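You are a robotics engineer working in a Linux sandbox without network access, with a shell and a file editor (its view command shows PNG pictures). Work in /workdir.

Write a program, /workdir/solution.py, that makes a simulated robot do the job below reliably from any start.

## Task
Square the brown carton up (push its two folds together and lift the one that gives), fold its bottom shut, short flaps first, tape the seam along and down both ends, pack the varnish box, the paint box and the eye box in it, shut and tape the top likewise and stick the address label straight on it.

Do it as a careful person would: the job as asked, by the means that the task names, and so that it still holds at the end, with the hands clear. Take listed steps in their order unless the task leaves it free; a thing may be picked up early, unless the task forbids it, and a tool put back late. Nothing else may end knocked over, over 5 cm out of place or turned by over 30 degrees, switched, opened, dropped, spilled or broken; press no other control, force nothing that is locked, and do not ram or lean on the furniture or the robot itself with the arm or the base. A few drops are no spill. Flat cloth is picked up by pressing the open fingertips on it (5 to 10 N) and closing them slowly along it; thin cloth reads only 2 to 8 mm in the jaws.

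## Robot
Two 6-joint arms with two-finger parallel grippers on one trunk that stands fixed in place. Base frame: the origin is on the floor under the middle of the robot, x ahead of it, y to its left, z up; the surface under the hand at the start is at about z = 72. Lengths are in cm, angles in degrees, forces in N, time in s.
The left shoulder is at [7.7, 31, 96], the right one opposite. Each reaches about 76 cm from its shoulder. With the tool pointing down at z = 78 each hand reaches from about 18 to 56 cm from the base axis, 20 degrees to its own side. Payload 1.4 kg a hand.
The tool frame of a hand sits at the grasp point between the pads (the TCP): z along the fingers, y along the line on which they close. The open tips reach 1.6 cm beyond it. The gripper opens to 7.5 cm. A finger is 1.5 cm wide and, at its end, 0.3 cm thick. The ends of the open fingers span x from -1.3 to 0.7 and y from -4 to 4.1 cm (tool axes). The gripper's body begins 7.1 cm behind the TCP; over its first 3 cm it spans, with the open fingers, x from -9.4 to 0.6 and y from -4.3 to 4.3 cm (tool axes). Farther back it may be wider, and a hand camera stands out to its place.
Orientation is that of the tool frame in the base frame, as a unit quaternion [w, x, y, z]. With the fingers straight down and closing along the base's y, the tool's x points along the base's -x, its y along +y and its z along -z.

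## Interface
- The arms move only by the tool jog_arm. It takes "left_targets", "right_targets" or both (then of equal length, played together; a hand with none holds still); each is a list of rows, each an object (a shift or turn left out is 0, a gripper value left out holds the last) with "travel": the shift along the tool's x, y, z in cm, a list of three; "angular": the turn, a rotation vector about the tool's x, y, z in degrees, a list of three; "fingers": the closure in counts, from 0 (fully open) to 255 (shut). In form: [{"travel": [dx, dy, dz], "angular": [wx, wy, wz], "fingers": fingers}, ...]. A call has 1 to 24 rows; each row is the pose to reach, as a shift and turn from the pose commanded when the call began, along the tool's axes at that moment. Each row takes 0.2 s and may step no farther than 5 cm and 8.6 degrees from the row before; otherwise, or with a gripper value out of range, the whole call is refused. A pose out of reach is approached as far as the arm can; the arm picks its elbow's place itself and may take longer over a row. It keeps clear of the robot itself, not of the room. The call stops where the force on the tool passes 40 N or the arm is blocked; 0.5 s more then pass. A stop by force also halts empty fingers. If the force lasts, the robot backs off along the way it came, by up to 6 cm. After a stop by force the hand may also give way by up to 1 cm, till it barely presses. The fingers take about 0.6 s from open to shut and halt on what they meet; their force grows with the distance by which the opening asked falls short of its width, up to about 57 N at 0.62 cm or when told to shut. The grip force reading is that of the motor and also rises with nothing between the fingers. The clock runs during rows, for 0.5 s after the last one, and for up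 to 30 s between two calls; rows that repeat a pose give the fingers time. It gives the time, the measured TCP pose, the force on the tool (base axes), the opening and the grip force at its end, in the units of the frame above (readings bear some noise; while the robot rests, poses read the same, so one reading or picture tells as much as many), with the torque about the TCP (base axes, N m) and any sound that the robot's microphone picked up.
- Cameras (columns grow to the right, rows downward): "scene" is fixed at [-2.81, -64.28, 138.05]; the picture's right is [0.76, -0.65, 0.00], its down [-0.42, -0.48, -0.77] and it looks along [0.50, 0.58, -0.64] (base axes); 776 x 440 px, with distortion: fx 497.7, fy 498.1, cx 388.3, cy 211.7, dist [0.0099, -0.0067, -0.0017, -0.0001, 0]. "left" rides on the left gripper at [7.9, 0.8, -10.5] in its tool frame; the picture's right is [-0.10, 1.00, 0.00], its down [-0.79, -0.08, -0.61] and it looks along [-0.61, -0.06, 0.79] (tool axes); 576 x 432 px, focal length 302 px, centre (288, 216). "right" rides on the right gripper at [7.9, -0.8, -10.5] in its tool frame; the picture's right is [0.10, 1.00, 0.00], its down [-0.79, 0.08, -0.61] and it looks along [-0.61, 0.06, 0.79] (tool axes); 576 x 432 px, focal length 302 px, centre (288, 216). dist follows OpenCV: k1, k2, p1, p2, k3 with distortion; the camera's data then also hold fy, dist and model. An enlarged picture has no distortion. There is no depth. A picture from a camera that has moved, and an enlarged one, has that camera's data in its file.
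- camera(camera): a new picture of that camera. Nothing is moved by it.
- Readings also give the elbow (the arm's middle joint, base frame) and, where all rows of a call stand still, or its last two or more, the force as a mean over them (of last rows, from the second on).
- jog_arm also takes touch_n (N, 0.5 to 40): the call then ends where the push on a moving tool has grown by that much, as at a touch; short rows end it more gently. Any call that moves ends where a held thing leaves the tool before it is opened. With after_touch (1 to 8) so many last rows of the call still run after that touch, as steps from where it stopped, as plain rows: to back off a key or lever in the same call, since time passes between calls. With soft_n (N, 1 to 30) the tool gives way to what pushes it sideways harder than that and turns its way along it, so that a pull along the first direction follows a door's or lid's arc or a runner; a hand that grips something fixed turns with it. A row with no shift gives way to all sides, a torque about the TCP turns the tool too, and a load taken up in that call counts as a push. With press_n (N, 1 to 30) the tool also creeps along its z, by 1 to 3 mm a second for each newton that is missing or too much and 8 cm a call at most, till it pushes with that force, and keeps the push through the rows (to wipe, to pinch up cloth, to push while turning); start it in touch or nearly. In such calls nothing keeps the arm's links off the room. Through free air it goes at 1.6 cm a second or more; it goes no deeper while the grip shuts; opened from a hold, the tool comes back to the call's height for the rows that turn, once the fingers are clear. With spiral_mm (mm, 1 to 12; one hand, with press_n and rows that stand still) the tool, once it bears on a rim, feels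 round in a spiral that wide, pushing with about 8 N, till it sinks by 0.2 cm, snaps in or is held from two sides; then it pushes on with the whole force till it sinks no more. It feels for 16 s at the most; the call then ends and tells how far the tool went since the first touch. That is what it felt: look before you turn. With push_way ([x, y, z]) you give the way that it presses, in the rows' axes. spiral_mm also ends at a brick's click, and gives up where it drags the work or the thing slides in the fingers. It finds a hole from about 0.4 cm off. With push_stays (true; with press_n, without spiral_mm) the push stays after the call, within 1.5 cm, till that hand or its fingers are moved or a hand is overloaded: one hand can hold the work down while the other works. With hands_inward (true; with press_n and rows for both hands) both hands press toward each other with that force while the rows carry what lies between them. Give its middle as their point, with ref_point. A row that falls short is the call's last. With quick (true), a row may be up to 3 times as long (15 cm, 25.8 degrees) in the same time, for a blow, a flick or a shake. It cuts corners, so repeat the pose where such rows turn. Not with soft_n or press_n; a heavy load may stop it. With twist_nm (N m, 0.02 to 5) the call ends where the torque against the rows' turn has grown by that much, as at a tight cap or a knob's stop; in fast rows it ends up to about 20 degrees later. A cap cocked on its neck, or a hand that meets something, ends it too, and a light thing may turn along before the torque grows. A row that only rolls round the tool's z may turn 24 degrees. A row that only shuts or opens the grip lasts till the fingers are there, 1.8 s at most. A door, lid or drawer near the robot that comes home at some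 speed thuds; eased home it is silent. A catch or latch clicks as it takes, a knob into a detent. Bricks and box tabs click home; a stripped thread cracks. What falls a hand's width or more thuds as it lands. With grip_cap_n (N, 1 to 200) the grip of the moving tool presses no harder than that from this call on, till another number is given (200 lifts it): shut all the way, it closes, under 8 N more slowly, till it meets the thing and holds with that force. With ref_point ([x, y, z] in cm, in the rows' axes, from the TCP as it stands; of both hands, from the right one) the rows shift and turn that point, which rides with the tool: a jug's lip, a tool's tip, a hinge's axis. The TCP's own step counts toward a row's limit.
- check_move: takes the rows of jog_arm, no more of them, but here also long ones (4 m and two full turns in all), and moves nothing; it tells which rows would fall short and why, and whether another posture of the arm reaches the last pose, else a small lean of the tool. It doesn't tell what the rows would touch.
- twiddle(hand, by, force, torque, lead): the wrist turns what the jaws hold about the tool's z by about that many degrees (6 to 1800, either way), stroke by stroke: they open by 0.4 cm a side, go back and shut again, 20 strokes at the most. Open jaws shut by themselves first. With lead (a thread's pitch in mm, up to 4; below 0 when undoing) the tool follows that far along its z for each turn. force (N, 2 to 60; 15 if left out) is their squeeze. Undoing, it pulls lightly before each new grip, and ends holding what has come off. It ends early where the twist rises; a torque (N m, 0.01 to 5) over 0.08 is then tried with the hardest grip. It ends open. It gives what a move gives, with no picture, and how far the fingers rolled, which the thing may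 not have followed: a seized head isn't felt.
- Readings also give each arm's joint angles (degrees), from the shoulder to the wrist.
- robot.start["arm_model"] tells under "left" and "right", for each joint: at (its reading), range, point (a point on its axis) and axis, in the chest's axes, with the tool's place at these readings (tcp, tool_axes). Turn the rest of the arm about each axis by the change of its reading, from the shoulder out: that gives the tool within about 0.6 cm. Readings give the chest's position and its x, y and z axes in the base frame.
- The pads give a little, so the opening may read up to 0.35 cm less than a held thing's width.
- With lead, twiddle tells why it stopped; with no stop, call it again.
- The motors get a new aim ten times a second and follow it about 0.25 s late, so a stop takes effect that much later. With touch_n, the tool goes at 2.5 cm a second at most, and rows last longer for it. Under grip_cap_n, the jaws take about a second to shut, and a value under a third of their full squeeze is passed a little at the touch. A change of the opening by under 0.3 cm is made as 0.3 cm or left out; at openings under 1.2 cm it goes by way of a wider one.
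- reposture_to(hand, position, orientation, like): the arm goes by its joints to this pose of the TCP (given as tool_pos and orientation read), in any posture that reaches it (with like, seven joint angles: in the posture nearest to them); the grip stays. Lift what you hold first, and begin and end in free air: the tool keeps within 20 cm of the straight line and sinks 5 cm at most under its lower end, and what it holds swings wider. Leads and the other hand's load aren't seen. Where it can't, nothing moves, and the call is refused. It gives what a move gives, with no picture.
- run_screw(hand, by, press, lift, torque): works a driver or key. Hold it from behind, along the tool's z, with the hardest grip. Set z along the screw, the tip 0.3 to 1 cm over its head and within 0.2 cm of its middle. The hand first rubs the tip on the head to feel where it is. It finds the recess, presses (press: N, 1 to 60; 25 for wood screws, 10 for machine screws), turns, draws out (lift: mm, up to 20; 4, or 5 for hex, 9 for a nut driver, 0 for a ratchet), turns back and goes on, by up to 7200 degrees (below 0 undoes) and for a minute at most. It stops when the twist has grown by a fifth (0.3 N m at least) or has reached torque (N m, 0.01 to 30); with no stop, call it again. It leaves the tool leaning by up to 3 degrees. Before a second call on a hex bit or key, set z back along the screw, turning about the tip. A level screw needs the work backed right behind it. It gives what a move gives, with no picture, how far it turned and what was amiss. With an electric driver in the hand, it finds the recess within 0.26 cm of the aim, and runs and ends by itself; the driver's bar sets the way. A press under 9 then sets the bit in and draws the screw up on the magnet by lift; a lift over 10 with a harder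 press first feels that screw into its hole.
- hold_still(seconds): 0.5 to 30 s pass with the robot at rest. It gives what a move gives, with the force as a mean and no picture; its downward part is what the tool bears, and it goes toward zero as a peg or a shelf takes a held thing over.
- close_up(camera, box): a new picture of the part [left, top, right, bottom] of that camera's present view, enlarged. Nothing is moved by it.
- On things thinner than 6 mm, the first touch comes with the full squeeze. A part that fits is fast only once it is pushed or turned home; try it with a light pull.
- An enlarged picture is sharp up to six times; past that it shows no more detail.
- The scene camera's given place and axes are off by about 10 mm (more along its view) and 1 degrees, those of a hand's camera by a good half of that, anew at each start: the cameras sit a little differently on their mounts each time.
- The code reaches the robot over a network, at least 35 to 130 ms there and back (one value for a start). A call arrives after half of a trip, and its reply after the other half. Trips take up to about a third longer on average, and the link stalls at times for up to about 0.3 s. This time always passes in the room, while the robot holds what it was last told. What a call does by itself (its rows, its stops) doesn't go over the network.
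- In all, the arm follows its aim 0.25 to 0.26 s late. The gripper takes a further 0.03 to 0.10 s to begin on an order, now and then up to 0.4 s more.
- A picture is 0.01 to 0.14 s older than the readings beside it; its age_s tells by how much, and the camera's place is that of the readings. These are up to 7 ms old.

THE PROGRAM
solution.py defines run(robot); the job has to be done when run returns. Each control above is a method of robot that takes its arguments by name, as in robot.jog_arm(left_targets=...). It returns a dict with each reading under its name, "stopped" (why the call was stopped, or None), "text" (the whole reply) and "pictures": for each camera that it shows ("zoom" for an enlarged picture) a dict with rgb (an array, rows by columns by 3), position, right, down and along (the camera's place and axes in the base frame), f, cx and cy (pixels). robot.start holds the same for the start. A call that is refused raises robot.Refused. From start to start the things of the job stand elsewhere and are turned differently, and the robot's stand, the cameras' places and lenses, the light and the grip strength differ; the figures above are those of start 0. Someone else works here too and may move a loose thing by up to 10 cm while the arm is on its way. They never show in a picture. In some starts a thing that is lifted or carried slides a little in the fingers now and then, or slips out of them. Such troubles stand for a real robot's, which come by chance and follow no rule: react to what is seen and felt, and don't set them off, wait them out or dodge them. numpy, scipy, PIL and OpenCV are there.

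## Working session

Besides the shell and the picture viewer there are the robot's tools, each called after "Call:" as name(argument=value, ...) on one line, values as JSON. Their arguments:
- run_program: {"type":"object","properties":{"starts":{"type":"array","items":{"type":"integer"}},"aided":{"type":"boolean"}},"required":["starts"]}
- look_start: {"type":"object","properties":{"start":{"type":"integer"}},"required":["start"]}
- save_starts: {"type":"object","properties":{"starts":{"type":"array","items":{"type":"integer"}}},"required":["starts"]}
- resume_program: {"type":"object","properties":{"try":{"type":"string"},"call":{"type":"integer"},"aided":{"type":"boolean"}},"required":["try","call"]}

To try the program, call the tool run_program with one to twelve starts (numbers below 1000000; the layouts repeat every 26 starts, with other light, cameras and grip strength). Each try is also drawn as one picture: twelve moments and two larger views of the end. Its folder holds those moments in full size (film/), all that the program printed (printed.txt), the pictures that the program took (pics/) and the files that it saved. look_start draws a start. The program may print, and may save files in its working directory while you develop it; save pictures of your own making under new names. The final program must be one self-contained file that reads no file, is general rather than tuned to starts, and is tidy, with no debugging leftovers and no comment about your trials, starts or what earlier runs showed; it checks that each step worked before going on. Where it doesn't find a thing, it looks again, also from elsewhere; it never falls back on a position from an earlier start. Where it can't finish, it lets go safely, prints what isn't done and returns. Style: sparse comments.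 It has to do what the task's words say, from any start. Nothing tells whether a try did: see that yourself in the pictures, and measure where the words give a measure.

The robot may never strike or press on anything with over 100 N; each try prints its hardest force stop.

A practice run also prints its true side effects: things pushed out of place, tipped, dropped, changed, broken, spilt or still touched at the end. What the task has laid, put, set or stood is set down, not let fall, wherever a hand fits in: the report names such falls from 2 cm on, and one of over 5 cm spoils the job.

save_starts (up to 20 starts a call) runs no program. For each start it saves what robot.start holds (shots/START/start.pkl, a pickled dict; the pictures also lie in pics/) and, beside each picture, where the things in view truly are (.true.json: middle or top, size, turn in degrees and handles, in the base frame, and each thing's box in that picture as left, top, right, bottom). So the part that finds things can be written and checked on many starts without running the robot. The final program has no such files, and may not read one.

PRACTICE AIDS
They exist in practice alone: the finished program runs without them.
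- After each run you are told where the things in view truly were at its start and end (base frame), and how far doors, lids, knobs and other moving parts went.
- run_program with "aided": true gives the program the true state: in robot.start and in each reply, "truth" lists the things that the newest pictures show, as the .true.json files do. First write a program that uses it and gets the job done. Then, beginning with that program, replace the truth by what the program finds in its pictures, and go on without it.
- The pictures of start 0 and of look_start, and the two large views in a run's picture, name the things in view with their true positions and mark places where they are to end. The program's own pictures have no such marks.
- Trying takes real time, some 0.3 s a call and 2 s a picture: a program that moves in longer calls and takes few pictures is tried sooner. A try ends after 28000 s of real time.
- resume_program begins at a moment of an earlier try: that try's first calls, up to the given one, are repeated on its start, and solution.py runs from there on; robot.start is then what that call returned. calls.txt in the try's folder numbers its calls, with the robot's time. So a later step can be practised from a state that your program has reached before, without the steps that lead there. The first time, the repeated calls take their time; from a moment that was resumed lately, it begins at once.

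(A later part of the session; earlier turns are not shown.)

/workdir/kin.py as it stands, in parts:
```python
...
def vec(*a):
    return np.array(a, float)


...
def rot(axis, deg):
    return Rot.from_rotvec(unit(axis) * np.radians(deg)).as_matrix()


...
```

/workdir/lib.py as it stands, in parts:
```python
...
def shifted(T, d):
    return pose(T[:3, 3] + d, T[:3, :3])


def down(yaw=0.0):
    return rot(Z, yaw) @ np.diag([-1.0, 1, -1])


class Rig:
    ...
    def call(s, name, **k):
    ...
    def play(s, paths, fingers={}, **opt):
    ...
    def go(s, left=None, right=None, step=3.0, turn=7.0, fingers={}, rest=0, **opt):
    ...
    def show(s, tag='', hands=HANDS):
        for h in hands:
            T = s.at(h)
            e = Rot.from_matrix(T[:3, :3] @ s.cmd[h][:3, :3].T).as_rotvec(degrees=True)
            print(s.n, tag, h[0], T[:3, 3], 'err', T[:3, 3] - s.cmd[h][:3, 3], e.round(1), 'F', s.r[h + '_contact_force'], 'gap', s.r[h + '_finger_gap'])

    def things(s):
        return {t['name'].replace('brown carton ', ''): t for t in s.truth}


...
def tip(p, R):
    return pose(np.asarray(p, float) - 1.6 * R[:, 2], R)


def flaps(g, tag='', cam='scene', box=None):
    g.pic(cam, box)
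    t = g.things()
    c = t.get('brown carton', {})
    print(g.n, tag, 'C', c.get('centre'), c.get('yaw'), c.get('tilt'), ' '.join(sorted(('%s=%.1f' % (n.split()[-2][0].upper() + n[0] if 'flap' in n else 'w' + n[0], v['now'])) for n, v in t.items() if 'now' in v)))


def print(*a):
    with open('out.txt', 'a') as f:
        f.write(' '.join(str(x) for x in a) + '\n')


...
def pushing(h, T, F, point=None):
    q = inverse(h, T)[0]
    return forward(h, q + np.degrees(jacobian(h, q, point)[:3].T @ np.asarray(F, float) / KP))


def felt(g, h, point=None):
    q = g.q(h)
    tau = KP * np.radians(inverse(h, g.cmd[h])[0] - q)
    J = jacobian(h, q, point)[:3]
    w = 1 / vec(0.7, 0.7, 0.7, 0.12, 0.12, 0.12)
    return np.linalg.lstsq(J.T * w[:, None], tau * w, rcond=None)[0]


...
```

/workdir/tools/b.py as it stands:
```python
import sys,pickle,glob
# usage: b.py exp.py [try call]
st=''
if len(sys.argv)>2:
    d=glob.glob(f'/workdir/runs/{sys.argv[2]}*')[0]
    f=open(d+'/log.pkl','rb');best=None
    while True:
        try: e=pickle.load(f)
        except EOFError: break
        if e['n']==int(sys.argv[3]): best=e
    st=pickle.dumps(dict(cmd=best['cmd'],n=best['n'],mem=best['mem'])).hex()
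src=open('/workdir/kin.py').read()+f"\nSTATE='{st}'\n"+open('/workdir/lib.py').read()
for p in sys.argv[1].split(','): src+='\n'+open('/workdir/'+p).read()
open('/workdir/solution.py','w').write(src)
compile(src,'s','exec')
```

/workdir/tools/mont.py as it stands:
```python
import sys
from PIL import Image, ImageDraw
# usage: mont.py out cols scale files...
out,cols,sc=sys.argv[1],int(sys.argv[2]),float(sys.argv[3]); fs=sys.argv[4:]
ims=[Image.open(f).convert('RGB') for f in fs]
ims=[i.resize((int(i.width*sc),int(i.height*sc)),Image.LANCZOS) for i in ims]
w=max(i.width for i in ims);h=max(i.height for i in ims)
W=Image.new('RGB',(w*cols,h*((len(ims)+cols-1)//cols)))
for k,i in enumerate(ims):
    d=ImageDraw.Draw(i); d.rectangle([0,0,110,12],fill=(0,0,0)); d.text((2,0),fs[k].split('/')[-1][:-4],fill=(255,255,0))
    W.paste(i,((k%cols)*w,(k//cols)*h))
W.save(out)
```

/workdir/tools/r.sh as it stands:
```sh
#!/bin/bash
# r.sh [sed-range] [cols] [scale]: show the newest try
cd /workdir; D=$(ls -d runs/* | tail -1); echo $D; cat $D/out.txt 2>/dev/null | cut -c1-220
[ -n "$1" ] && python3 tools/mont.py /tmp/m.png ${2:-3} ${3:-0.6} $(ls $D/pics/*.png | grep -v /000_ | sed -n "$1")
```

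View /workdir/start0/pics/000_scene.png

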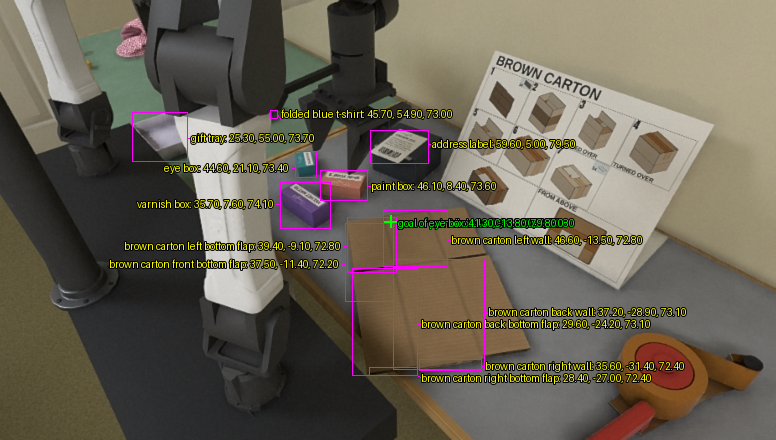

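```bash
cd /workdir; cat runs/013_start25/out.txt; cat runs/013_start25/calls.txt | tail -40; ls runs/013_start25 runs/013_start25/pics; cat shots/25/pics/000_scene.true.json | head -c 5000
```

```text
4 (1.0, 4, 72) r [ 37.22 -47.07  74.1 ] err [ 0.98 -2.57  0.81] [-5.  -2.5  0. ] F [-2.0, -3.3, 6.9] gap 1.01
[-0.62 -3.19 -5.55] [ 0.9   5.62 -5.94]
5  C [38.8, -19.5, 72.2] -90.0 0 Bb=0.0 Bf=0.0 Bl=0.0 Br=-0.0 Tl=0.0 Tr=-0.0 wb=178.0 wl=2.0 wr=2.0
6 (1.0, 10, 72) r [ 37.16 -46.46  74.09] err [ 2.   -5.11 -0.04] [-10.7  -5.5   0.6] F [0.3, -11.2, 6.4] gap 0.97
[-0.28 -6.58 -3.64] [ 0.63 10.42 -5.35]
7  C [38.8, -19.2, 72.2] -90.0 0 Bb=0.0 Bf=0.0 Bl=0.0 Br=-0.0 Tl=0.0 Tr=-0.0 wb=178.0 wl=2.0 wr=2.0
8 (1.0, 22, 72) r [ 36.82 -45.94  73.97] err [  3.58 -10.13  -2.74] [-23.6 -12.8   3.3] F [-1.4, -19.4, 6.2] gap 0.86
[ -0.77 -17.83  -2.61] [ 0.57 21.85 -4.45]
9  C [38.8, -19.2, 72.2] -90.0 0 Bb=0.0 Bf=0.0 Bl=0.0 Br=-0.0 Tl=0.0 Tr=-0.0 wb=178.0 wl=2.0 wr=2.0
11 (1.0, 22, 73.5) r [ 36.76 -45.89  74.39] err [  3.09 -10.11  -4.6 ] [-24.2 -12.4   4.1] F [0.6, -21.6, -2.0] gap 0.86
[ -0.72 -17.83  -2.66] [-0.14 20.11  3.77]
12  C [38.8, -19.2, 72.3] -90.0 0 Bb=0.0 Bf=0.0 Bl=0.0 Br=-0.0 Tl=0.0 Tr=-0.0 wb=178.0 wl=2.0 wr=2.0
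13 (1.0, 26, 75.5) r [ 36.59 -45.62  76.84] err [  3.15 -11.26  -5.24] [-27.7 -14.5   5.4] F [0.5, -22.9, -0.7] gap 0.82
[ -0.84 -22.06  -2.71] [ 0.37 24.45  1.78]
14  C [38.7, -19.1, 73.0] -91.0 4 Bb=0.0 Bf=0.0 Bl=0.0 Br=-0.0 Tl=0.0 Tr=-0.0 wb=178.0 wl=2.0 wr=2.0
20 (1.4, 4, 72) r [ 36.77 -45.91  74.21] err [ 0.53 -1.8   0.82] [-2.6 -1.6 -0.5] F [0.8, -4.2, 4.9] gap 1.4
[-0.06 -3.63 -5.5 ] [ 0.96  4.25 -5.76]
21  C [38.9, -18.3, 72.2] -91.0 0 Bb=0.0 Bf=0.0 Bl=0.0 Br=-0.0 Tl=0.0 Tr=-0.0 wb=178.0 wl=2.0 wr=2.0
22 (1.4, 10, 72) r [ 36.66 -45.65  74.17] err [ 1.51 -4.67 -0.06] [-9.6 -4.7  0.3] F [1.1, -11.2, 5.1] gap 1.36
[-0.23 -6.7  -2.94] [ 0.85  9.97 -5.3 ]
23  C [38.9, -18.2, 72.2] -92.0 0 Bb=0.0 Bf=0.0 Bl=0.0 Br=-0.0 Tl=0.0 Tr=-0.0 wb=178.0 wl=2.0 wr=2.0
24 (1.4, 22, 72) r [ 36.35 -45.11  74.11] err [ 3.14 -9.63 -2.69] [-22.2 -11.8   3. ] F [-1.8, -18.2, 4.5] gap 1.25
[ -0.63 -18.27  -2.31] [ 0.86 21.39 -4.42]
25  C [38.9, -18.2, 72.2] -92.0 0 Bb=0.0 Bf=0.0 Bl=0.0 Br=-0.0 Tl=0.0 Tr=-0.0 wb=178.0 wl=2.0 wr=2.0
27 (1.4, 22, 73.5) r [ 36.36 -45.04  74.91] err [ 2.72 -9.59 -4.16] [-22.9 -11.4   3.8] F [-0.9, -19.7, -1.3] gap 1.25
[ -0.64 -18.43  -2.46] [ 0.49 20.15  1.87]
28  C [38.9, -18.2, 72.2] -92.0 0 Bb=0.0 Bf=0.0 Bl=0.0 Br=-0.0 Tl=0.0 Tr=-0.0 wb=175.4 wl=4.6 wr=4.6
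29 (1.4, 26, 75.5) r [ 36.1  -44.36  77.83] err [  2.69 -10.33  -4.33] [-25.5 -12.8   5.1] F [-0.4, -21.6, 3.7] gap 1.25
[ -0.75 -22.47  -2.42] [ 1.31 24.45 -1.67]
30  C [38.8, -18.2, 72.2] -92.0 0 Bb=0.0 Bf=0.0 Bl=0.0 Br=-0.0 Tf=0.1 Tl=0.0 Tr=-0.0 wb=163.6 wl=16.4 wr=16.4
1 2.2 s jog_arm
2 4.3 s jog_arm
3 5.2 s jog_arm
4 6.6 s jog_arm
5 6.6 s close_up
6 8.2 s jog_arm
7 8.2 s close_up
8 10.6 s jog_arm
9 10.6 s close_up
10 10.7 s close_up
11 12.0 s jog_arm
12 12.1 s close_up
13 13.6 s jog_arm
14 13.7 s close_up
15 16.8 s jog_arm
16 18.6 s jog_arm
17 18.6 s camera
18 20.0 s jog_arm
19 20.9 s jog_arm
20 22.2 s jog_arm
21 22.3 s close_up
22 23.9 s jog_arm
23 23.9 s close_up
24 26.2 s jog_arm
25 26.3 s close_up
26 26.3 s close_up
27 27.7 s jog_arm
28 27.7 s close_up
29 29.3 s jog_arm
30 29.3 s close_up
runs/013_start25:
calls.txt
film
film.png
log.pkl
out.txt
pics
printed.txt
solution.py

runs/013_start25/pics:
000_left.json
000_left.png
000_right.json
000_right.png
000_scene.json
000_scene.png
006_zoom.json
006_zoom.png
008_zoom.json
008_zoom.png
011_zoom.json
011_zoom.png
012_zoom.json
012_zoom.png
014_zoom.json
014_zoom.png
016_zoom.json
016_zoom.png
020_right.json
020_right.png
025_zoom.json
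025_zoom.png
027_zoom.json
027_zoom.png
029_zoom.json
029_zoom.png
030_zoom.json
030_zoom.png
033_zoom.json
033_zoom.png
035_zoom.json
035_zoom.png
{"time_s": 0.0, "things": [{"name": "brown carton", "centre": [38.8, -19.5, 72.2], "size": [21.0, 10.1, 0.4], "yaw": -90.0, "tilt": 0, "foot_top_z": [72.0, 72.3]}, {"name": "varnish box", "centre": [27.7, -1.8, 74.1], "size": [10.5, 4.3, 4.3], "yaw": -62.0, "tilt": 0, "foot_top_z": [72.0, 76.3], "box": [187, 145, 260, 202]}, {"name": "brown carton inside", "top": [34.3, -19.5, 79.8], "size": [19.8, 13.8], "yaw": -90.0}, {"name": "paint box", "centre": [38.4, -1.2, 73.6], "size": [9.0, 5.0, 3.2], "yaw": -148.0, "tilt": 0, "foot_top_z": [72.0, 75.2], "box": [254, 125, 307, 175]}, {"name": "eye box", "centre": [38.5, 21.2, 73.4], "size": [6.2, 4.0, 2.8], "yaw": 71.0, "tilt": 0, "foot_top_z": [72.0, 74.8], "box": [211, 57, 239, 94]}, {"name": "address label", "centre": [50.3, 7.0, 79.5], "size": [7.6, 11.4, 0.0], "yaw": -90.0, "tilt": 0, "foot_top_z": [79.4, 79.6], "box": [275, 58, 295, 70]}, {"name": "brown carton left bottom flap", "centre": [30.3, -16.5, 72.8], "handles": [[27.3, -18.9, 72.9]], "moves": "turns", "axis": [0.0, -1.0, 0.03], "pivot": [34.1, -16.5, 72.8], "now": 0.0, "shut_open": [90.0, 0.0], "box": [239, 191, 328, 276]}, {"name": "brown carton front bottom flap", "centre": [29.9, -19.5, 72.2], "handles": [[26.9, -16.1, 72.2]], "moves": "turns", "axis": [0.0, 1.0, 0.0], "pivot": [33.7, -19.5, 72.2], "now": 0.0, "shut_open": [90.0, 0.0], "box": [238, 213, 326, 311]}, {"name": "brown carton left wall", "centre": [38.8, -16.5, 72.8], "moves": "turns", "axis": [-1.0, 0.0, 0.0], "pivot": [38.8, -24.0, 72.9], "now": 2.0, "shut_open": [90.0, 0.0], "box": [281, 168, 382, 251]}, {"name": "brown carton back bottom flap", "centre":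 [29.9, -34.5, 73.1], "handles": [[26.9, -37.9, 73.1]], "moves": "turns", "axis": [0.0, -1.0, 0.0], "pivot": [33.7, -34.5, 73.1], "now": 0.0, "shut_open": [90.0, 0.0], "box": [283, 254, 408, 395]}, {"name": "brown carton back wall", "centre": [38.8, -34.5, 73.1], "moves": "turns", "axis": [-1.0, 0.0, 0.0], "pivot": [38.8, -45.0, 72.9], "now": 178.0, "shut_open": [90.0, 0.0], "box": [326, 221, 472, 365]}, {"name": "brown carton left top flap", "centre": [47.3, -16.5, 72.8], "handles": [[50.3, -16.5, 72.8]], "moves": "turns", "axis": [0.0, 1.0, -0.03], "pivot": [43.5, -16.5, 72.8], "now": 0.0, "shut_open": [90.0, 0.0], "box": [334, 147, 421, 222]}, {"name": "brown carton right bottom flap", "centre": [30.3, -37.5, 72.4], "handles": [[27.3, -35.1, 72.4]], "moves": "turns", "axis": [0.0, 1.0, -0.03], "pivot": [34.1, -37.5, 72.4], "now": -0.0, "shut_open": [90.0, 0.0], "box": [362, 363, 408, 394]}, {"name": "brown carton front top flap", "centre": [47.7, -19.5, 72.2], "handles": [[50.7, -19.5, 72.2]], "moves": "turns", "axis": [0.0, -1.0, 0.0], "pivot": [43.9, -19.5, 72.2], "now": 0.0, "shut_open": [90.0, 0.0], "box": [372, 148, 423, 223]}, {"name": "brown carton right wall", "centre": [38.8, -37.5, 72.4], "moves": "turns", "axis": [-1.0, 0.0, 0.0], "pivot": [38.8, -30.0, 72.3], "now": 2.0, "shut_open": [90.0, 0.0], "box": [413, 327, 468, 364]}, {"name": "brown carton back top flap", "centre": [47.7, -34.5, 73.1], "handles": [[50.6, -34.5, 73.1]], "moves": "turns", "axis": [0.0, 1.0, 0.0], "pivot": [43.9, -34.5, 73.1], "now": 0.0, "shut_open": [90.0, 0.0], "box": [386, 201, 511, 322]}]}
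```

```bash
cd /workdir; cat > exp/e1.py <<'E'
def run(robot):
    g = Rig(robot)
    RL, RR = rot(X, -33) @ rot(Y, -8) @ down(0), rot(X, 28) @ rot(Y, -12) @ down(0)
    x, y = 37.5, -7.7
    off = RR[:, 1] * 0.7
    def fold(a, back=0.0, low=0.0):
        return vec(x, y - 21 - 15 * np.cos(np.radians(a)) - back - 0.8, 72.3 + 15 * np.sin(np.radians(a)) - low)
    for a, F, low in [(25, 14, 1.0), (35, 8, 1.3), (50, 4, 1.6), (70, 2, 2), (90, 1, 2.5)]:
        g.go(left=pushing('left', tip([x, y+0.3, 72], RL), [0, -F, -4]), right=pushing('right', tip(fold(a, 0, low) + off, RR), [0, F, 0]), step=1.5, turn=3, rest=1)
        g.show((a, F), ['right']); print(felt(g, 'left'), felt(g, 'right')); flaps(g)
    for a in [90, 100, 110]:
        g.go(right=tip(fold(a, -1, 2.5) + off, RR), step=1.5, rest=2); print(a, felt(g, 'right')); flaps(g)
        g.go(right=tip(fold(60, 2, 1) + off, RR), step=1.5, rest=2); flaps(g)
        g.call('hold_still', seconds=5); flaps(g, box=[300, 100, 400, 160])
E
python3 tools/b.py exp/e1.py 013 30
```

```text
(no output)
```

Call:
resume_program(try="013_start25", call=30, aided=true)

```text
start 25: the program ran to its end; ended at 70 s after 28 calls; force stops 0; side effects: order carton right is still touched; order carton back is still touched; boxed paints is still touched; picture: runs/014_start25/film.png
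truly, at the start (base frame, cm): brown carton middle [38.8, -19.5, 72.2], turned -90.0 degrees; varnish box middle [27.7, -1.8, 74.1], turned -62.0 degrees; brown carton inside top [34.3, -19.5, 79.8], turned -90.0 degrees; paint box middle [38.4, -1.2, 73.6], turned -148.0 degrees; eye box middle [38.5, 21.2, 73.4], turned 71.0 degrees; address label middle [50.3, 7.0, 79.5], turned -90.0 degrees; brown carton left bottom flap middle [30.3, -16.5, 72.8], turned to 0.0 degrees (shut 90.0, open 0.0); brown carton front bottom flap middle [29.9, -19.5, 72.2], turned to 0.0 degrees (shut 90.0, open 0.0); brown carton left wall middle [38.8, -16.5, 72.8], turned to 2.0 degrees (shut 90.0, open 0.0); brown carton back bottom flap middle [29.9, -34.5, 73.1], turned to 0.0 degrees (shut 90.0, open 0.0); brown carton back wall middle [38.8, -34.5, 73.1], turned to 178.0 degrees (shut 90.0, open 0.0); brown carton left top flap middle [47.3, -16.5, 72.8], turned to 0.0 degrees (shut 90.0, open 0.0); brown carton right bottom flap middle [30.3, -37.5, 72.4], turned to -0.0 degrees (shut 90.0, open 0.0); brown carton front top flap middle [47.7, -19.5, 72.2], turned to 0.0 degrees (shut 90.0, open 0.0); brown carton right wall middle [38.8, -37.5, 72.4], turned to 2.0 degrees (shut 90.0, open 0.0); brown carton back top flap middle [47.7, -34.5, 73.1], turned to 0.0 degrees (shut 90.0, open 0.0)
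truly, at the end (base frame, cm): brown carton middle [38.0, -32.4, 72.2], turned -90.0 degrees; varnish box middle [27.7, -0.6, 74.1], turned -62.0 degrees; brown carton inside top [33.6, -32.4, 79.8], turned -90.0 degrees; paint box middle [38.4, 0.4, 73.6], turned -151.0 degrees; eye box middle [38.5, 21.2, 73.4], turned 71.0 degrees; address label middle [50.3, 7.0, 79.5], turned -90.0 degrees; brown carton right wall middle [38.0, -39.5, 79.1], turned to 118.1 degrees (shut 90.0, open 0.0); brown carton right bottom flap middle [29.5, -39.5, 79.0], turned to -0.0 degrees (shut 90.0, open 0.0); brown carton back wall middle [38.1, -25.3, 85.8], turned to 61.9 degrees (shut 90.0, open 0.0); brown carton right top flap middle [46.5, -39.6, 79.0], turned to -0.0 degrees (shut 90.0, open 0.0); brown carton left wall middle [38.1, -18.2, 78.9], turned to 118.1 degrees (shut 90.0, open 0.0); brown carton back bottom flap middle [29.2, -25.3, 85.8], turned to 0.0 degrees (shut 90.0, open 0.0); brown carton back top flap middle [46.9, -25.4, 85.8], turned to 0.0 degrees (shut 90.0, open 0.0); brown carton left top flap middle [46.6, -18.3, 78.9], turned to 1.4 degrees (shut 90.0, open 0.0); brown carton left bottom flap middle [29.6, -18.2, 78.9], turned to 1.1 degrees (shut 90.0, open 0.0); brown carton front bottom flap middle [29.1, -32.3, 72.2], turned to 0.5 degrees (shut 90.0, open 0.0)
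truly, parts that move: brown carton left bottom flap turns from 90 (shut) to 0 (open) degrees: 0 at the start, 0 to 1.1 on the way, 1.1 at the end; brown carton front bottom flap turns from 90 (shut) to 0 (open) degrees: 0 at the start, 0 to 0.5 on the way, 0.5 at the end; brown carton left wall turns from 90 (shut) to 0 (open) degrees: 2 at the start, 2 to 133.7 on the way, 118.1 at the end; brown carton back bottom flap turns from 90 (shut) to 0 (open) degrees: 0 at the start, 0 to 0 on the way, 0 at the end; brown carton back wall turns from 90 (shut) to 0 (open) degrees: 178 at the start, 46.3 to 178 on the way, 61.9 at the end; brown carton left top flap turns from 90 (shut) to 0 (open) degrees: 0 at the start, 0 to 1.8 on the way, 1.4 at the end; brown carton right bottom flap turns from 90 (shut) to 0 (open) degrees: -0 at the start, -0 to -0 on the way, -0 at the end; brown carton front top flap turns from 90 (shut) to 0 (open) degrees: 0 at the start, 0 to 0.1 on the way, 0.1 at the end
```

```bash
cd /workdir; tools/r.sh '1,9p' 3 0.55; ls runs/014*/pics
```

```text
runs/014_start25
31 (25, 14) r [ 36.84 -43.77  79.82] err [ 1.91 -7.25 -1.55] [-15.5  -7.2   1.2] F [-0.3, -16.2, 4.3] gap 1.29
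[ -0.07 -11.63  -3.56] [ 1.49 15.58 -3.8 ]
32  C [39.0, -18.0, 72.2] -91.0 0 Bb=0.0 Bf=0.0 Bl=0.0 Br=-0.0 Tb=0.0 Tf=0.1 Tl=0.0 wb=156.1 wl=23.9 wr=23.9
33 (35, 8) r [ 37.5  -43.    81.38] err [ 1.59 -4.93 -0.91] [-10.4  -5.    0.4] F [2.0, -11.9, 2.8] gap 1.33
[ 0.17 -6.31 -4.31] [ 0.34  9.87 -1.49]
34  C [39.2, -17.9, 72.2] -90.0 0 Bb=0.0 Bf=0.0 Bl=0.0 Br=-0.0 Tb=0.0 Tf=0.1 Tl=0.0 wb=149.9 wl=30.1 wr=30.1
35 (50, 4) r [ 37.93 -41.01  84.06] err [ 1.36 -3.6  -0.27] [-7.9 -4.  -0.3] F [-0.8, -7.5, 3.4] gap 1.33
[ 0.29 -2.41 -4.39] [ 0.06  7.62 -2.23]
36  C [39.3, -17.8, 72.2] -90.0 0 Bb=0.0 Bf=0.0 Bl=0.0 Br=-0.0 Tb=0.0 Tf=0.1 Tl=0.0 wb=137.3 wl=42.7 wr=42.7
37 (70, 2) r [ 38.33 -36.85  87.17] err [ 1.44 -2.95  0.86] [-6.2 -4.  -1.1] F [1.2, -8.4, 8.3] gap 1.36
[ 0.28 -0.88 -4.75] [ 1.14  8.04 -7.75]
38  C [39.5, -17.8, 72.2] -89.0 0 Bb=0.0 Bf=0.0 Bl=0.0 Br=-0.0 Tb=0.0 Tf=0.1 Tl=0.0 wb=117.3 wl=62.7 wr=62.7
39 (90, 1) r [ 38.28 -29.12  88.8 ] err [1.23 0.11 2.19] [ 1.8 -3.7 -0.8] F [1.5, -2.8, 8.8] gap 1.4
[ 0.33 -0.19 -4.99] [  0.74   2.95 -10.58]
40  C [39.5, -17.9, 72.3] -89.0 1 Bb=0.0 Bf=0.0 Bl=0.7 Br=-0.0 Tf=0.1 Tl=0.0 Tr=-0.0 wb=84.8 wl=95.2 wr=95.2
90 [  0.81   1.85 -10.66]
42  C [39.5, -17.9, 72.3] -89.0 1 Bb=0.0 Bf=0.0 Bl=0.9 Br=-0.0 Tf=0.1 Tl=1.0 Tr=-0.0 wb=81.1 wl=98.9 wr=98.9
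44  C [39.2, -17.9, 72.2] -90.0 0 Bb=0.0 Bf=0.0 Bl=0.9 Br=-0.0 Tb=0.0 Tf=0.1 Tl=1.0 wb=123.9 wl=56.1 wr=56.1
46  C [39.2, -17.9, 72.2] -90.0 0 Bb=0.0 Bf=0.0 Bl=0.9 Br=-0.0 Tb=0.0 Tf=0.1 Tl=1.0 wb=124.0 wl=56.0 wr=56.0
100 [ 1.31  1.32 -6.54]
48  C [39.0, -20.3, 72.7] -92.0 3 Bb=0.0 Bf=0.0 Bl=1.0 Br=-0.0 Tb=0.0 Tl=1.6 Tr=-0.0 wb=60.8 wl=119.2 wr=119.2
50  C [39.1, -20.3, 72.2] -92.0 0 Bb=0.0 Bf=0.0 Bl=1.0 Br=-0.0 Tb=0.0 Tf=0.1 Tl=1.4 wb=115.3 wl=64.7 wr=64.7
52  C [39.1, -20.2, 72.2] -92.0 0 Bb=0.0 Bf=0.0 Bl=1.0 Br=-0.0 Tb=0.0 Tf=0.1 Tl=1.4 wb=115.7 wl=64.3 wr=64.3
110 [ 1.28  3.7  -5.26]
54  C [38.6, -21.7, 73.3] -93.0 6 Bb=0.0 Bf=0.0 Bl=1.1 Br=-0.0 Tb=0.0 Tl=1.8 Tr=-0.0 wb=46.3 wl=133.7 wr=133.7
56  C [38.0, -32.4, 72.2] -90.0 0 Bb=0.0 Bf=0.5 Bl=1.1 Br=-0.0 Tb=0.0 Tl=1.4 Tr=-0.0 wb=61.8 wl=118.2 wr=118.2
58  C [38.0, -32.4, 72.2] -90.0 0 Bb=0.0 Bf=0.5 Bl=1.1 Br=-0.0 Tb=0.0 Tl=1.4 Tr=-0.0 wb=61.9 wl=118.1 wr=118.1
036_zoom.json
036_zoom.png
038_scene.json
038_scene.png
040_scene.json
040_scene.png
042_scene.json
042_scene.png
044_scene.json
044_scene.png
046_scene.json
046_scene.png
048_scene.json
048_scene.png
050_scene.json
050_scene.png
053_zoom.json
053_zoom.png
055_scene.json
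055_scene.png
057_scene.json
057_scene.png
060_zoom.json
060_zoom.png
062_scene.json
062_scene.png
064_scene.json
064_scene.png
067_zoom.json
067_zoom.png
```

```bash
cd /workdir; D=runs/014_start25/pics; python3 tools/mont.py /tmp/m.png 3 0.6 $D/044_scene.png $D/046_scene.png $D/048_scene.png $D/050_scene.png $D/055_scene.png $D/057_scene.png $D/062_scene.png $D/064_scene.png
```

```text
(no output)
```

View /tmp/m.png

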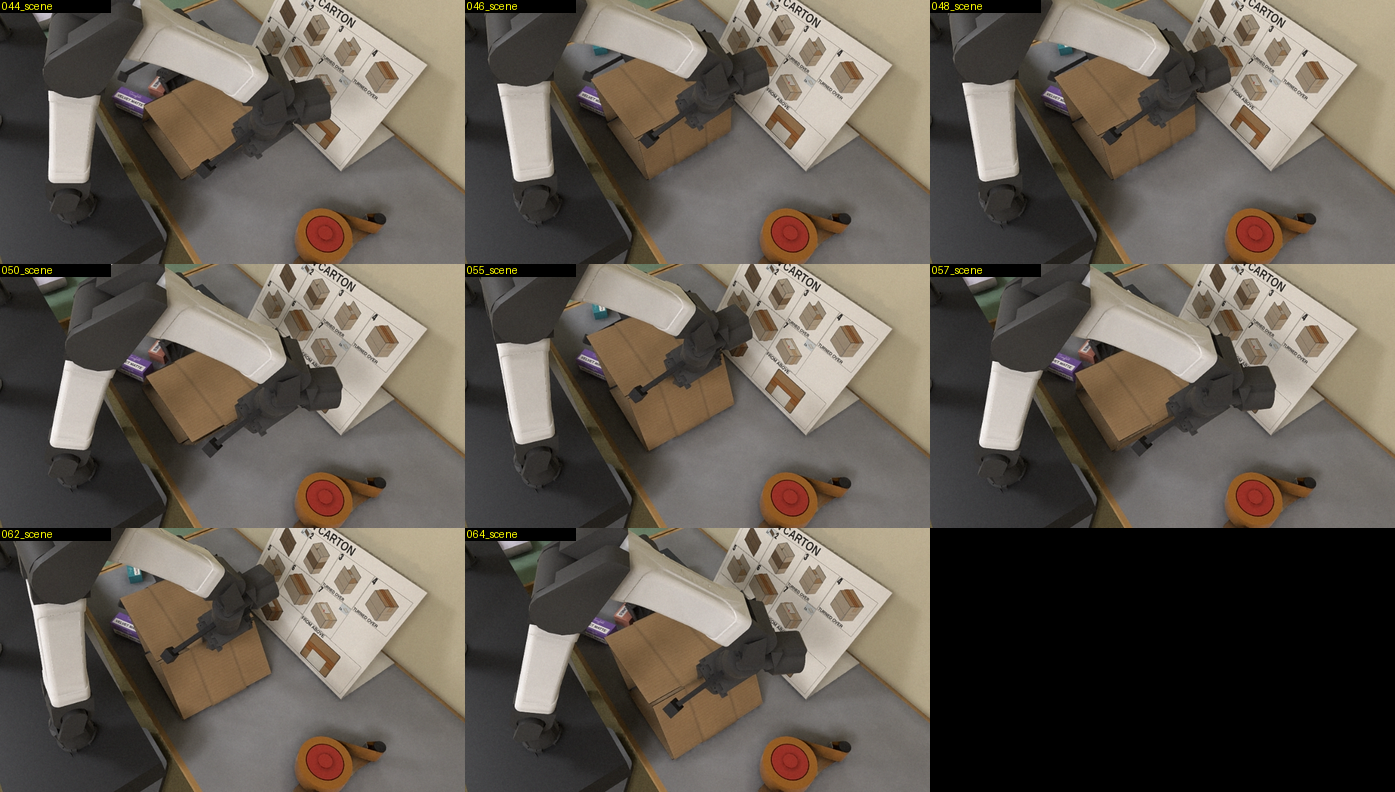

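```bash
cd /workdir; cat > exp/e1.py <<'E'
def run(robot):
    g = Rig(robot)
    RR = rot(X, 50) @ rot(Y, -12) @ down(0)
    x, y = 37.5, -7.4
    box = [300, 100, 400, 160]
    g.go(right=shifted(g.cmd['right'], [0, -1, 8]), step=1.5, rest=2); flaps(g)
    g.call('hold_still', seconds=5); flaps(g, box=box)
    def wall(a, r=11, back=0.0):
        return vec(x, y - 21 - r * np.cos(np.radians(a)) - back - 0.6, 72.3 + r * np.sin(np.radians(a)))
    g.go(right=tip([x, y - 36, 92], RR), fingers=dict(right=255))
    for a in [100, 110, 120, 130]:
        g.go(right=tip(wall(65, back=3), RR), rest=2); flaps(g, box=box)
        g.play(dict(right=[tip(wall(b), RR) for b in np.arange(65, a + 1, 5)] + [tip(wall(a), RR)] * 2)); print(a, felt(g, 'left'), felt(g, 'right')); g.show('', ['right']); flaps(g)
    g.go(right=tip(wall(65, back=3), RR), rest=2); flaps(g)
    g.call('hold_still', seconds=15); flaps(g, box=box)
E
python3 tools/b.py exp/e1.py 014 41
```

```text
(no output)
```

Call:
resume_program(try="014_start25", call=41, aided=true)

```text
start 25: the program ran to its end; ended at 85 s after 25 calls; force stops 0; side effects: none; picture: runs/015_start25/film.png
truly, at the start (base frame, cm): brown carton middle [38.8, -19.5, 72.2], turned -90.0 degrees; varnish box middle [27.7, -1.8, 74.1], turned -62.0 degrees; brown carton inside top [34.3, -19.5, 79.8], turned -90.0 degrees; paint box middle [38.4, -1.2, 73.6], turned -148.0 degrees; eye box middle [38.5, 21.2, 73.4], turned 71.0 degrees; address label middle [50.3, 7.0, 79.5], turned -90.0 degrees; brown carton left bottom flap middle [30.3, -16.5, 72.8], turned to 0.0 degrees (shut 90.0, open 0.0); brown carton front bottom flap middle [29.9, -19.5, 72.2], turned to 0.0 degrees (shut 90.0, open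 0.0); brown carton left wall middle [38.8, -16.5, 72.8], turned to 2.0 degrees (shut 90.0, open 0.0); brown carton back bottom flap middle [29.9, -34.5, 73.1], turned to 0.0 degrees (shut 90.0, open 0.0); brown carton back wall middle [38.8, -34.5, 73.1], turned to 178.0 degrees (shut 90.0, open 0.0); brown carton left top flap middle [47.3, -16.5, 72.8], turned to 0.0 degrees (shut 90.0, open 0.0); brown carton right bottom flap middle [30.3, -37.5, 72.4], turned to -0.0 degrees (shut 90.0, open 0.0); brown carton front top flap middle [47.7, -19.5, 72.2], turned to 0.0 degrees (shut 90.0, open 0.0); brown carton right wall middle [38.8, -37.5, 72.4], turned to 2.0 degrees (shut 90.0, open 0.0); brown carton back top flap middle [47.7, -34.5, 73.1], turned to 0.0 degrees (shut 90.0, open 0.0)
truly, at the end (base frame, cm): brown carton middle [38.5, -18.0, 72.2], turned -92.0 degrees; varnish box middle [27.7, -0.9, 74.1], turned -62.0 degrees; brown carton inside top [34.0, -17.9, 79.8], turned -92.0 degrees; paint box middle [38.3, 0.7, 73.6], turned -150.0 degrees; eye box middle [38.5, 21.2, 73.4], turned 71.0 degrees; address label middle [50.3, 7.0, 79.5], turned -90.0 degrees; brown carton back wall middle [38.0, -31.6, 78.9], turned to 155.0 degrees (shut 90.0, open 0.0); brown carton right wall middle [37.9, -35.4, 75.4], turned to 25.0 degrees (shut 90.0, open 0.0); brown carton left wall middle [38.6, -14.2, 75.7], turned to 25.0 degrees (shut 90.0, open 0.0); brown carton back bottom flap middle [29.1, -31.3, 78.9], turned to 0.0 degrees (shut 90.0, open 0.0); brown carton right bottom flap middle [29.4, -35.1, 75.4], turned to -0.0 degrees (shut 90.0, open 0.0); brown carton left bottom flap middle [30.1, -14.0, 75.7], turned to 0.6 degrees (shut 90.0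, open 0.0); brown carton back top flap middle [46.9, -31.9, 78.9], turned to 0.1 degrees (shut 90.0, open 0.0); brown carton right top flap middle [46.4, -35.7, 75.4], turned to -0.0 degrees (shut 90.0, open 0.0); brown carton left top flap middle [47.1, -14.6, 75.7], turned to 0.9 degrees (shut 90.0, open 0.0); brown carton front bottom flap middle [29.6, -17.7, 72.2], turned to 0.8 degrees (shut 90.0, open 0.0)
truly, parts that move: brown carton left bottom flap turns from 90 (shut) to 0 (open) degrees: 0 at the start, 0 to 1 on the way, 0.6 at the end; brown carton front bottom flap turns from 90 (shut) to 0 (open) degrees: 0 at the start, 0 to 1.3 on the way, 0.8 at the end; brown carton left wall turns from 90 (shut) to 0 (open) degrees: 2 at the start, 2 to 98.9 on the way, 25 at the end; brown carton back bottom flap turns from 90 (shut) to 0 (open) degrees: 0 at the start, 0 to 0 on the way, 0 at the end; brown carton back wall turns from 90 (shut) to 0 (open) degrees: 178 at the start, 81.1 to 178 on the way, 155 at the end; brown carton left top flap turns from 90 (shut) to 0 (open) degrees: 0 at the start, 0 to 1 on the way, 0.9 at the end; brown carton right bottom flap turns from 90 (shut) to 0 (open) degrees: -0 at the start, -0 to -0 on the way, -0 at the end; brown carton front top flap turns from 90 (shut) to 0 (open) degrees: 0 at the start, 0 to 0 on the way, 0 at the end
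```

```bash
cd /workdir; tools/r.sh; python3 tools/mont.py /tmp/m.png 3 0.6 $(ls runs/015*/pics/*scene.png | grep -v /000_)
```

```text
runs/015_start25
43  C [38.6, -17.9, 74.6] -93.0 13 Bb=0.0 Bf=1.3 Bl=1.0 Br=-0.0 Tb=0.0 Tl=1.0 Tr=-0.0 wb=102.5 wl=77.5 wr=77.5
45  C [38.6, -17.8, 74.7] -93.0 13 Bb=0.0 Bf=1.3 Bl=1.0 Br=-0.0 Tb=0.0 Tl=1.0 Tr=-0.0 wb=102.8 wl=77.2 wr=77.2
REACH right [-40.93  45.76  66.74  95.46  45.39 -46.98] -7.463297371486675
48  C [38.7, -17.9, 72.2] -93.0 0 Bb=0.0 Bf=1.0 Bl=0.9 Br=-0.0 Tb=0.1 Tl=1.0 Tr=-0.0 wb=144.2 wl=35.8 wr=35.8
100 [ 0.37 -0.26 -5.04] [-4.95 -9.46 12.26]
49  r [ 37.05 -27.06  82.76] err [-0.12  1.23 -1.38] [-3.1  0.7 -0.1] F [2.3, -2.0, -1.2] gap 0.0
50  C [38.6, -17.9, 72.2] -93.0 0 Bb=0.0 Bf=0.9 Bl=0.8 Br=-0.0 Tb=0.1 Tl=0.9 Tr=-0.0 wb=149.1 wl=30.9 wr=30.9
52  C [38.6, -17.9, 72.2] -93.0 0 Bb=0.0 Bf=0.9 Bl=0.8 Br=-0.0 Tb=0.1 Tl=0.9 Tr=-0.0 wb=149.1 wl=30.9 wr=30.9
110 [ 0.41 -0.34 -5.08] [-5.16 -9.84 12.01]
53  r [ 37.21 -25.26  82.37] err [ 0.04  1.18 -1.27] [-3.1  0.5 -0.2] F [2.3, -2.0, -1.4] gap 0.0
54  C [38.6, -17.9, 72.2] -93.0 0 Bb=0.0 Bf=0.9 Bl=0.8 Br=-0.0 Tb=0.1 Tl=0.9 Tr=-0.0 wb=149.2 wl=30.8 wr=30.8
56  C [38.6, -17.9, 72.2] -93.0 0 Bb=0.0 Bf=0.9 Bl=0.8 Br=-0.0 Tb=0.1 Tl=0.9 Tr=-0.0 wb=149.3 wl=30.7 wr=30.7
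120 [ 0.47 -0.32 -5.14] [ -5.47 -10.06  11.46]
57  r [ 37.48 -23.6   81.78] err [ 0.31  1.1  -1.05] [-2.9 -0.2 -0.2] F [2.9, -2.2, -0.3] gap 0.0
58  C [38.6, -17.9, 72.2] -93.0 0 Bb=0.0 Bf=0.8 Bl=0.7 Br=-0.0 Tb=0.1 Tl=0.9 Tr=-0.0 wb=151.9 wl=28.1 wr=28.1
60  C [38.6, -17.9, 72.2] -93.0 0 Bb=0.0 Bf=0.8 Bl=0.7 Br=-0.0 Tb=0.1 Tl=0.9 Tr=-0.0 wb=152.0 wl=28.0 wr=28.0
130 [ 0.46 -0.33 -5.18] [ -5.71 -10.43  10.62]
61  r [ 37.51 -21.9   81.06] err [ 0.34  1.23 -0.67] [-2.6 -0.9 -0.1] F [-0.5, -0.1, 1.5] gap 0.0
62  C [38.6, -17.8, 72.2] -92.0 0 Bb=0.0 Bf=0.8 Bl=0.6 Br=-0.0 Tb=0.1 Tl=0.9 Tr=-0.0 wb=154.8 wl=25.2 wr=25.2
64  C [38.5, -18.0, 72.2] -92.0 0 Bb=0.0 Bf=0.8 Bl=0.6 Br=-0.0 Tb=0.1 Tl=0.9 Tr=-0.0 wb=155.0 wl=25.0 wr=25.0
66  C [38.5, -18.0, 72.2] -92.0 0 Bb=0.0 Bf=0.8 Bl=0.6 Br=-0.0 Tb=0.1 Tl=0.9 Tr=-0.0 wb=155.0 wl=25.0 wr=25.0
```

View /tmp/m.png

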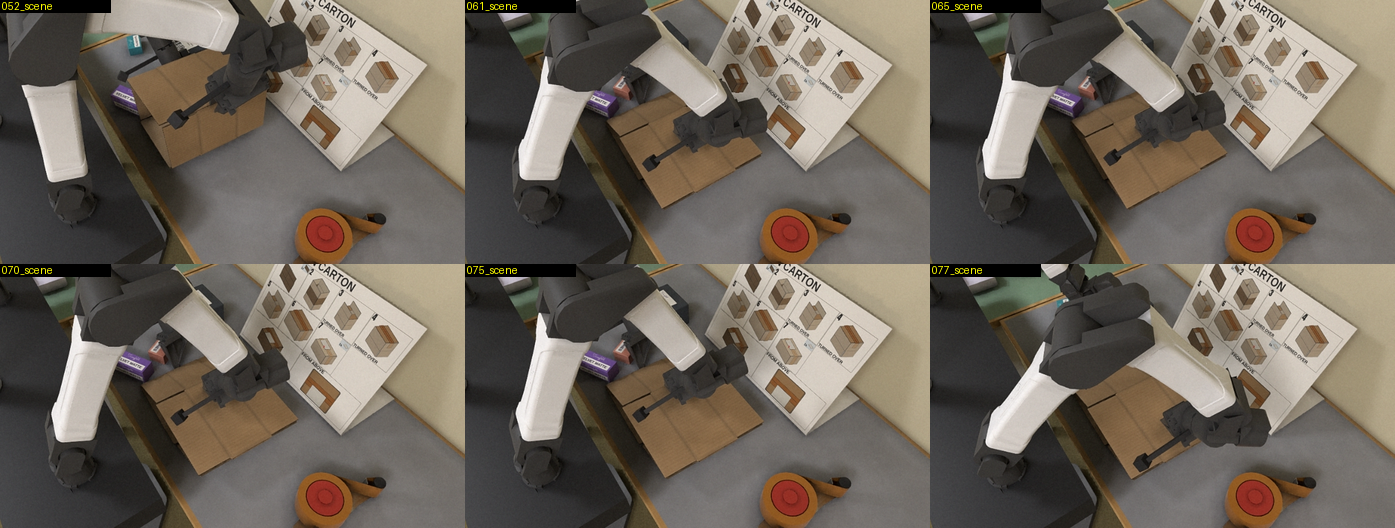

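```bash
cd /workdir; cat > exp/e1.py <<'E'
def run(robot):
    g = Rig(robot)
    RR = rot(X, 45) @ rot(Y, -20) @ down(0)
    x = 38.5
    box = [300, 100, 400, 160]
    def state(tag, **k):
        flaps(g, tag, **k)
        t = g.things()
        return t['right wall']['now'], t['right wall']['pivot'][1]
    g.go(right=shifted(g.cmd['right'], [0, -12, -2]), step=1.5, rest=2); state('free')
    g.call('hold_still', seconds=5); a0, y = state('later', box=box)
    def wall(a, r=11, back=0.0):
        return vec(x, y - r * np.cos(np.radians(a)) - back - 0.6, 72.3 + r * np.sin(np.radians(a)))
    for a in [90, 105, 120, 135]:
        g.go(right=tip(wall(a0, 13, back=5), RR), fingers=dict(right=255), rest=1)
        path = [tip(wall(b, np.interp(b, [a0, a0 + 20], [13, 11])), RR) for b in np.arange(a0, a + 1, 4)]
        g.play(dict(right=path + path[-1:] * 2)); print(a, felt(g, 'left'), felt(g, 'right')); g.show('', ['right']); state('pushed')
        g.play(dict(right=[shifted(p, [0, -1, -0.5]) for p in path[::-1]] + [tip(wall(a0, 13, back=5), RR)]))
        g.go(right=tip(wall(a0, 12, back=9), RR), rest=2); state('free')
        g.call('hold_still', seconds=5); a0, y = state('later', box=box)
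E
python3 tools/b.py exp/e1.py 014 37
```

```text
(no output)
```

Call:
resume_program(try="014_start25", call=37, aided=true)

```text
start 25: the program ran to its end; ended at 123 s after 40 calls; force stops 0; side effects: boxed paints is still touched; picture: runs/016_start25/film.png
truly, at the start (base frame, cm): brown carton middle [38.8, -19.5, 72.2], turned -90.0 degrees; varnish box middle [27.7, -1.8, 74.1], turned -62.0 degrees; brown carton inside top [34.3, -19.5, 79.8], turned -90.0 degrees; paint box middle [38.4, -1.2, 73.6], turned -148.0 degrees; eye box middle [38.5, 21.2, 73.4], turned 71.0 degrees; address label middle [50.3, 7.0, 79.5], turned -90.0 degrees; brown carton left bottom flap middle [30.3, -16.5, 72.8], turned to 0.0 degrees (shut 90.0, open 0.0); brown carton front bottom flap middle [29.9, -19.5, 72.2], turned to 0.0 degrees (shut 90.0, open 0.0); brown carton left wall middle [38.8, -16.5, 72.8], turned to 2.0 degrees (shut 90.0, open 0.0); brown carton back bottom flap middle [29.9, -34.5, 73.1], turned to 0.0 degrees (shut 90.0, open 0.0); brown carton back wall middle [38.8, -34.5, 73.1], turned to 178.0 degrees (shut 90.0, open 0.0); brown carton left top flap middle [47.3, -16.5, 72.8], turned to 0.0 degrees (shut 90.0, open 0.0); brown carton right bottom flap middle [30.3, -37.5, 72.4], turned to -0.0 degrees (shut 90.0, open 0.0); brown carton front top flap middle [47.7, -19.5, 72.2], turned to 0.0 degrees (shut 90.0, open 0.0); brown carton right wall middle [38.8, -37.5, 72.4], turned to 2.0 degrees (shut 90.0, open 0.0); brown carton back top flap middle [47.7, -34.5, 73.1], turned to 0.0 degrees (shut 90.0, open 0.0)
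truly, at the end (base frame, cm): brown carton middle [39.3, -17.5, 72.2], turned -91.0 degrees; varnish box middle [27.6, -0.8, 74.1], turned -62.0 degrees; brown carton inside top [34.9, -17.5, 79.8], turned -91.0 degrees; paint box middle [38.5, 0.4, 73.6], turned -151.0 degrees; eye box middle [38.5, 21.2, 73.4], turned 71.0 degrees; address label middle [50.3, 7.0, 79.5], turned -90.0 degrees; brown carton left wall middle [39.4, -13.1, 76.8], turned to 34.3 degrees (shut 90.0, open 0.0); brown carton left bottom flap middle [30.9, -13.0, 76.7], turned to 0.9 degrees (shut 90.0, open 0.0); red tape gun middle [40.2, -59.6, 74.9], turned 10.0 degrees; brown carton left top flap middle [47.9, -13.2, 76.7], turned to 1.1 degrees (shut 90.0, open 0.0); brown carton front bottom flap middle [30.4, -17.4, 72.2], turned to 1.0 degrees (shut 90.0, open 0.0); brown carton right wall middle [39.1, -34.3, 76.4], turned to 34.3 degrees (shut 90.0, open 0.0); brown carton front top flap middle [48.2, -17.6, 72.2], turned to 0.8 degrees (shut 90.0, open 0.0); brown carton right bottom flap middle [30.6, -34.2, 76.4], turned to 0.1 degrees (shut 90.0, open 0.0); brown carton right top flap middle [47.6, -34.4, 76.4], turned to -0.0 degrees (shut 90.0, open 0.0); brown carton back wall middle [39.2, -29.9, 81.0], turned to 145.7 degrees (shut 90.0, open 0.0)
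truly, parts that move: brown carton left bottom flap turns from 90 (shut) to 0 (open) degrees: 0 at the start, 0 to 0.9 on the way, 0.9 at the end; brown carton front bottom flap turns from 90 (shut) to 0 (open) degrees: 0 at the start, 0 to 1 on the way, 1 at the end; brown carton left wall turns from 90 (shut) to 0 (open) degrees: 2 at the start, 2 to 85.2 on the way, 34.3 at the end; brown carton back bottom flap turns from 90 (shut) to 0 (open) degrees: 0 at the start, 0 to 0 on the way, 0 at the end; brown carton back wall turns from 90 (shut) to 0 (open) degrees: 178 at the start, 94.8 to 178 on the way, 145.7 at the end; brown carton left top flap turns from 90 (shut) to 0 (open) degrees: 0 at the start, 0 to 3.2 on the way, 1.1 at the end; brown carton right bottom flap turns from 90 (shut) to 0 (open) degrees: -0 at the start, -0 to 0.1 on the way, 0.1 at the end; brown carton front top flap turns from 90 (shut) to 0 (open) degrees: 0 at the start, 0 to 0.8 on the way, 0.8 at the end
```

```bash
cd /workdir; tools/r.sh; python3 tools/mont.py /tmp/m.png 3 0.6 $(ls runs/016*/pics/*scene.png | grep -v /000_)
```

```text
runs/016_start25
39 free C [38.9, -17.9, 72.2] -92.0 0 Bb=0.0 Bf=0.0 Bl=0.1 Br=-0.0 Tl=0.0 Tr=-0.0 wb=161.1 wl=18.9 wr=18.9
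41 later C [38.9, -17.9, 72.2] -92.0 0 Bb=0.0 Bf=0.0 Bl=0.1 Br=-0.0 Tl=0.0 Tr=-0.0 wb=161.1 wl=18.9 wr=18.9
90 [ 0.39 -0.83 -4.86] [ 1.08  5.24 -1.47]
43  r [ 38.64 -31.72  83.95] err [ 0.69 -1.83 -0.41] [-3.4 -1.5 -0.9] F [2.4, -6.4, 1.0] gap 0.0
44 pushed C [39.4, -17.8, 74.0] -89.0 9 Bb=0.0 Bf=1.0 Bl=0.1 Br=-0.0 Tb=0.0 Tl=0.0 Tr=-0.0 wb=113.7 wl=66.3 wr=66.3
47 free C [39.0, -17.8, 72.2] -91.0 0 Bf=1.0 Bl=0.1 Br=-0.0 Tf=0.1 Tl=0.0 Tr=-0.0 wb=156.2 wl=23.8 wr=23.8
49 later C [39.0, -17.8, 72.2] -91.0 0 Bf=1.0 Bl=0.1 Br=-0.0 Tf=0.1 Tl=0.0 Tr=-0.0 wb=156.3 wl=23.7 wr=23.7
105 [ 0.39 -0.66 -4.61] [-0.22  1.08  1.07]
51  r [ 38.27 -27.89  83.64] err [ 0.32 -0.53 -0.41] [-1.6 -0.3 -0.2] F [2.0, -2.2, -0.4] gap 0.0
52 pushed C [39.2, -16.8, 77.2] -89.0 28 Bb=0.0 Bf=1.0 Bl=0.1 Br=-0.0 Tb=0.0 Tl=0.0 Tr=-0.0 wb=137.1 wl=42.9 wr=42.9
55 free C [39.2, -17.8, 72.2] -90.0 0 Bb=0.0 Bf=1.0 Bl=0.1 Br=-0.0 Tb=0.0 Tl=0.0 Tr=-0.0 wb=155.9 wl=24.1 wr=24.1
57 later C [39.2, -17.8, 72.2] -90.0 0 Bb=0.0 Bf=1.0 Bl=0.1 Br=-0.0 Tb=0.0 Tl=0.0 Tr=-0.0 wb=155.9 wl=24.1 wr=24.1
120 [ 0.49 -0.7  -4.71] [ 0.58  2.39 -0.89]
60  r [ 38.14 -24.97  82.75] err [ 0.19 -0.52 -0.13] [-1.2 -0.2 -0.5] F [0.6, -2.4, 0.7] gap 0.0
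61 pushed C [39.3, -16.1, 78.4] -89.0 36 Bb=0.0 Bf=1.0 Bl=0.1 Br=-0.0 Tb=0.0 Tl=0.0 Tr=-0.0 wb=140.7 wl=39.3 wr=39.3
65 free C [39.2, -17.8, 72.2] -90.0 0 Bb=0.0 Bf=1.0 Bl=0.1 Br=-0.0 Tb=0.0 Tl=0.0 Tr=-0.0 wb=155.6 wl=24.4 wr=24.4
67 later C [39.2, -17.8, 72.2] -90.0 0 Bb=0.0 Bf=1.0 Bl=0.1 Br=-0.0 Tb=0.0 Tl=0.0 Tr=-0.0 wb=155.6 wl=24.4 wr=24.4
135 [ 0.7  -2.42 -6.36] [ 1.98 17.1  -6.9 ]
70  r [ 41.88 -28.23  81.42] err [ 3.93 -5.68 -0.07] [-12.1  -8.2  -5.8] F [0.2, -15.5, 2.9] gap 0.0
71 pushed C [41.6, -16.9, 73.6] -78.0 7 Bb=0.0 Bf=1.0 Bl=0.1 Br=0.1 Tb=0.0 Tl=3.2 Tr=-0.0 wb=94.8 wl=85.2 wr=85.2
75 free C [39.3, -17.4, 72.2] -91.0 0 Bf=1.0 Bl=0.9 Br=0.1 Tl=1.1 Tr=-0.0 wb=145.1 wl=34.9 wr=34.9
77 later C [39.3, -17.5, 72.2] -91.0 0 Bf=1.0 Bl=0.9 Br=0.1 Tf=0.8 Tl=1.1 Tr=-0.0 wb=145.7 wl=34.3 wr=34.3
```

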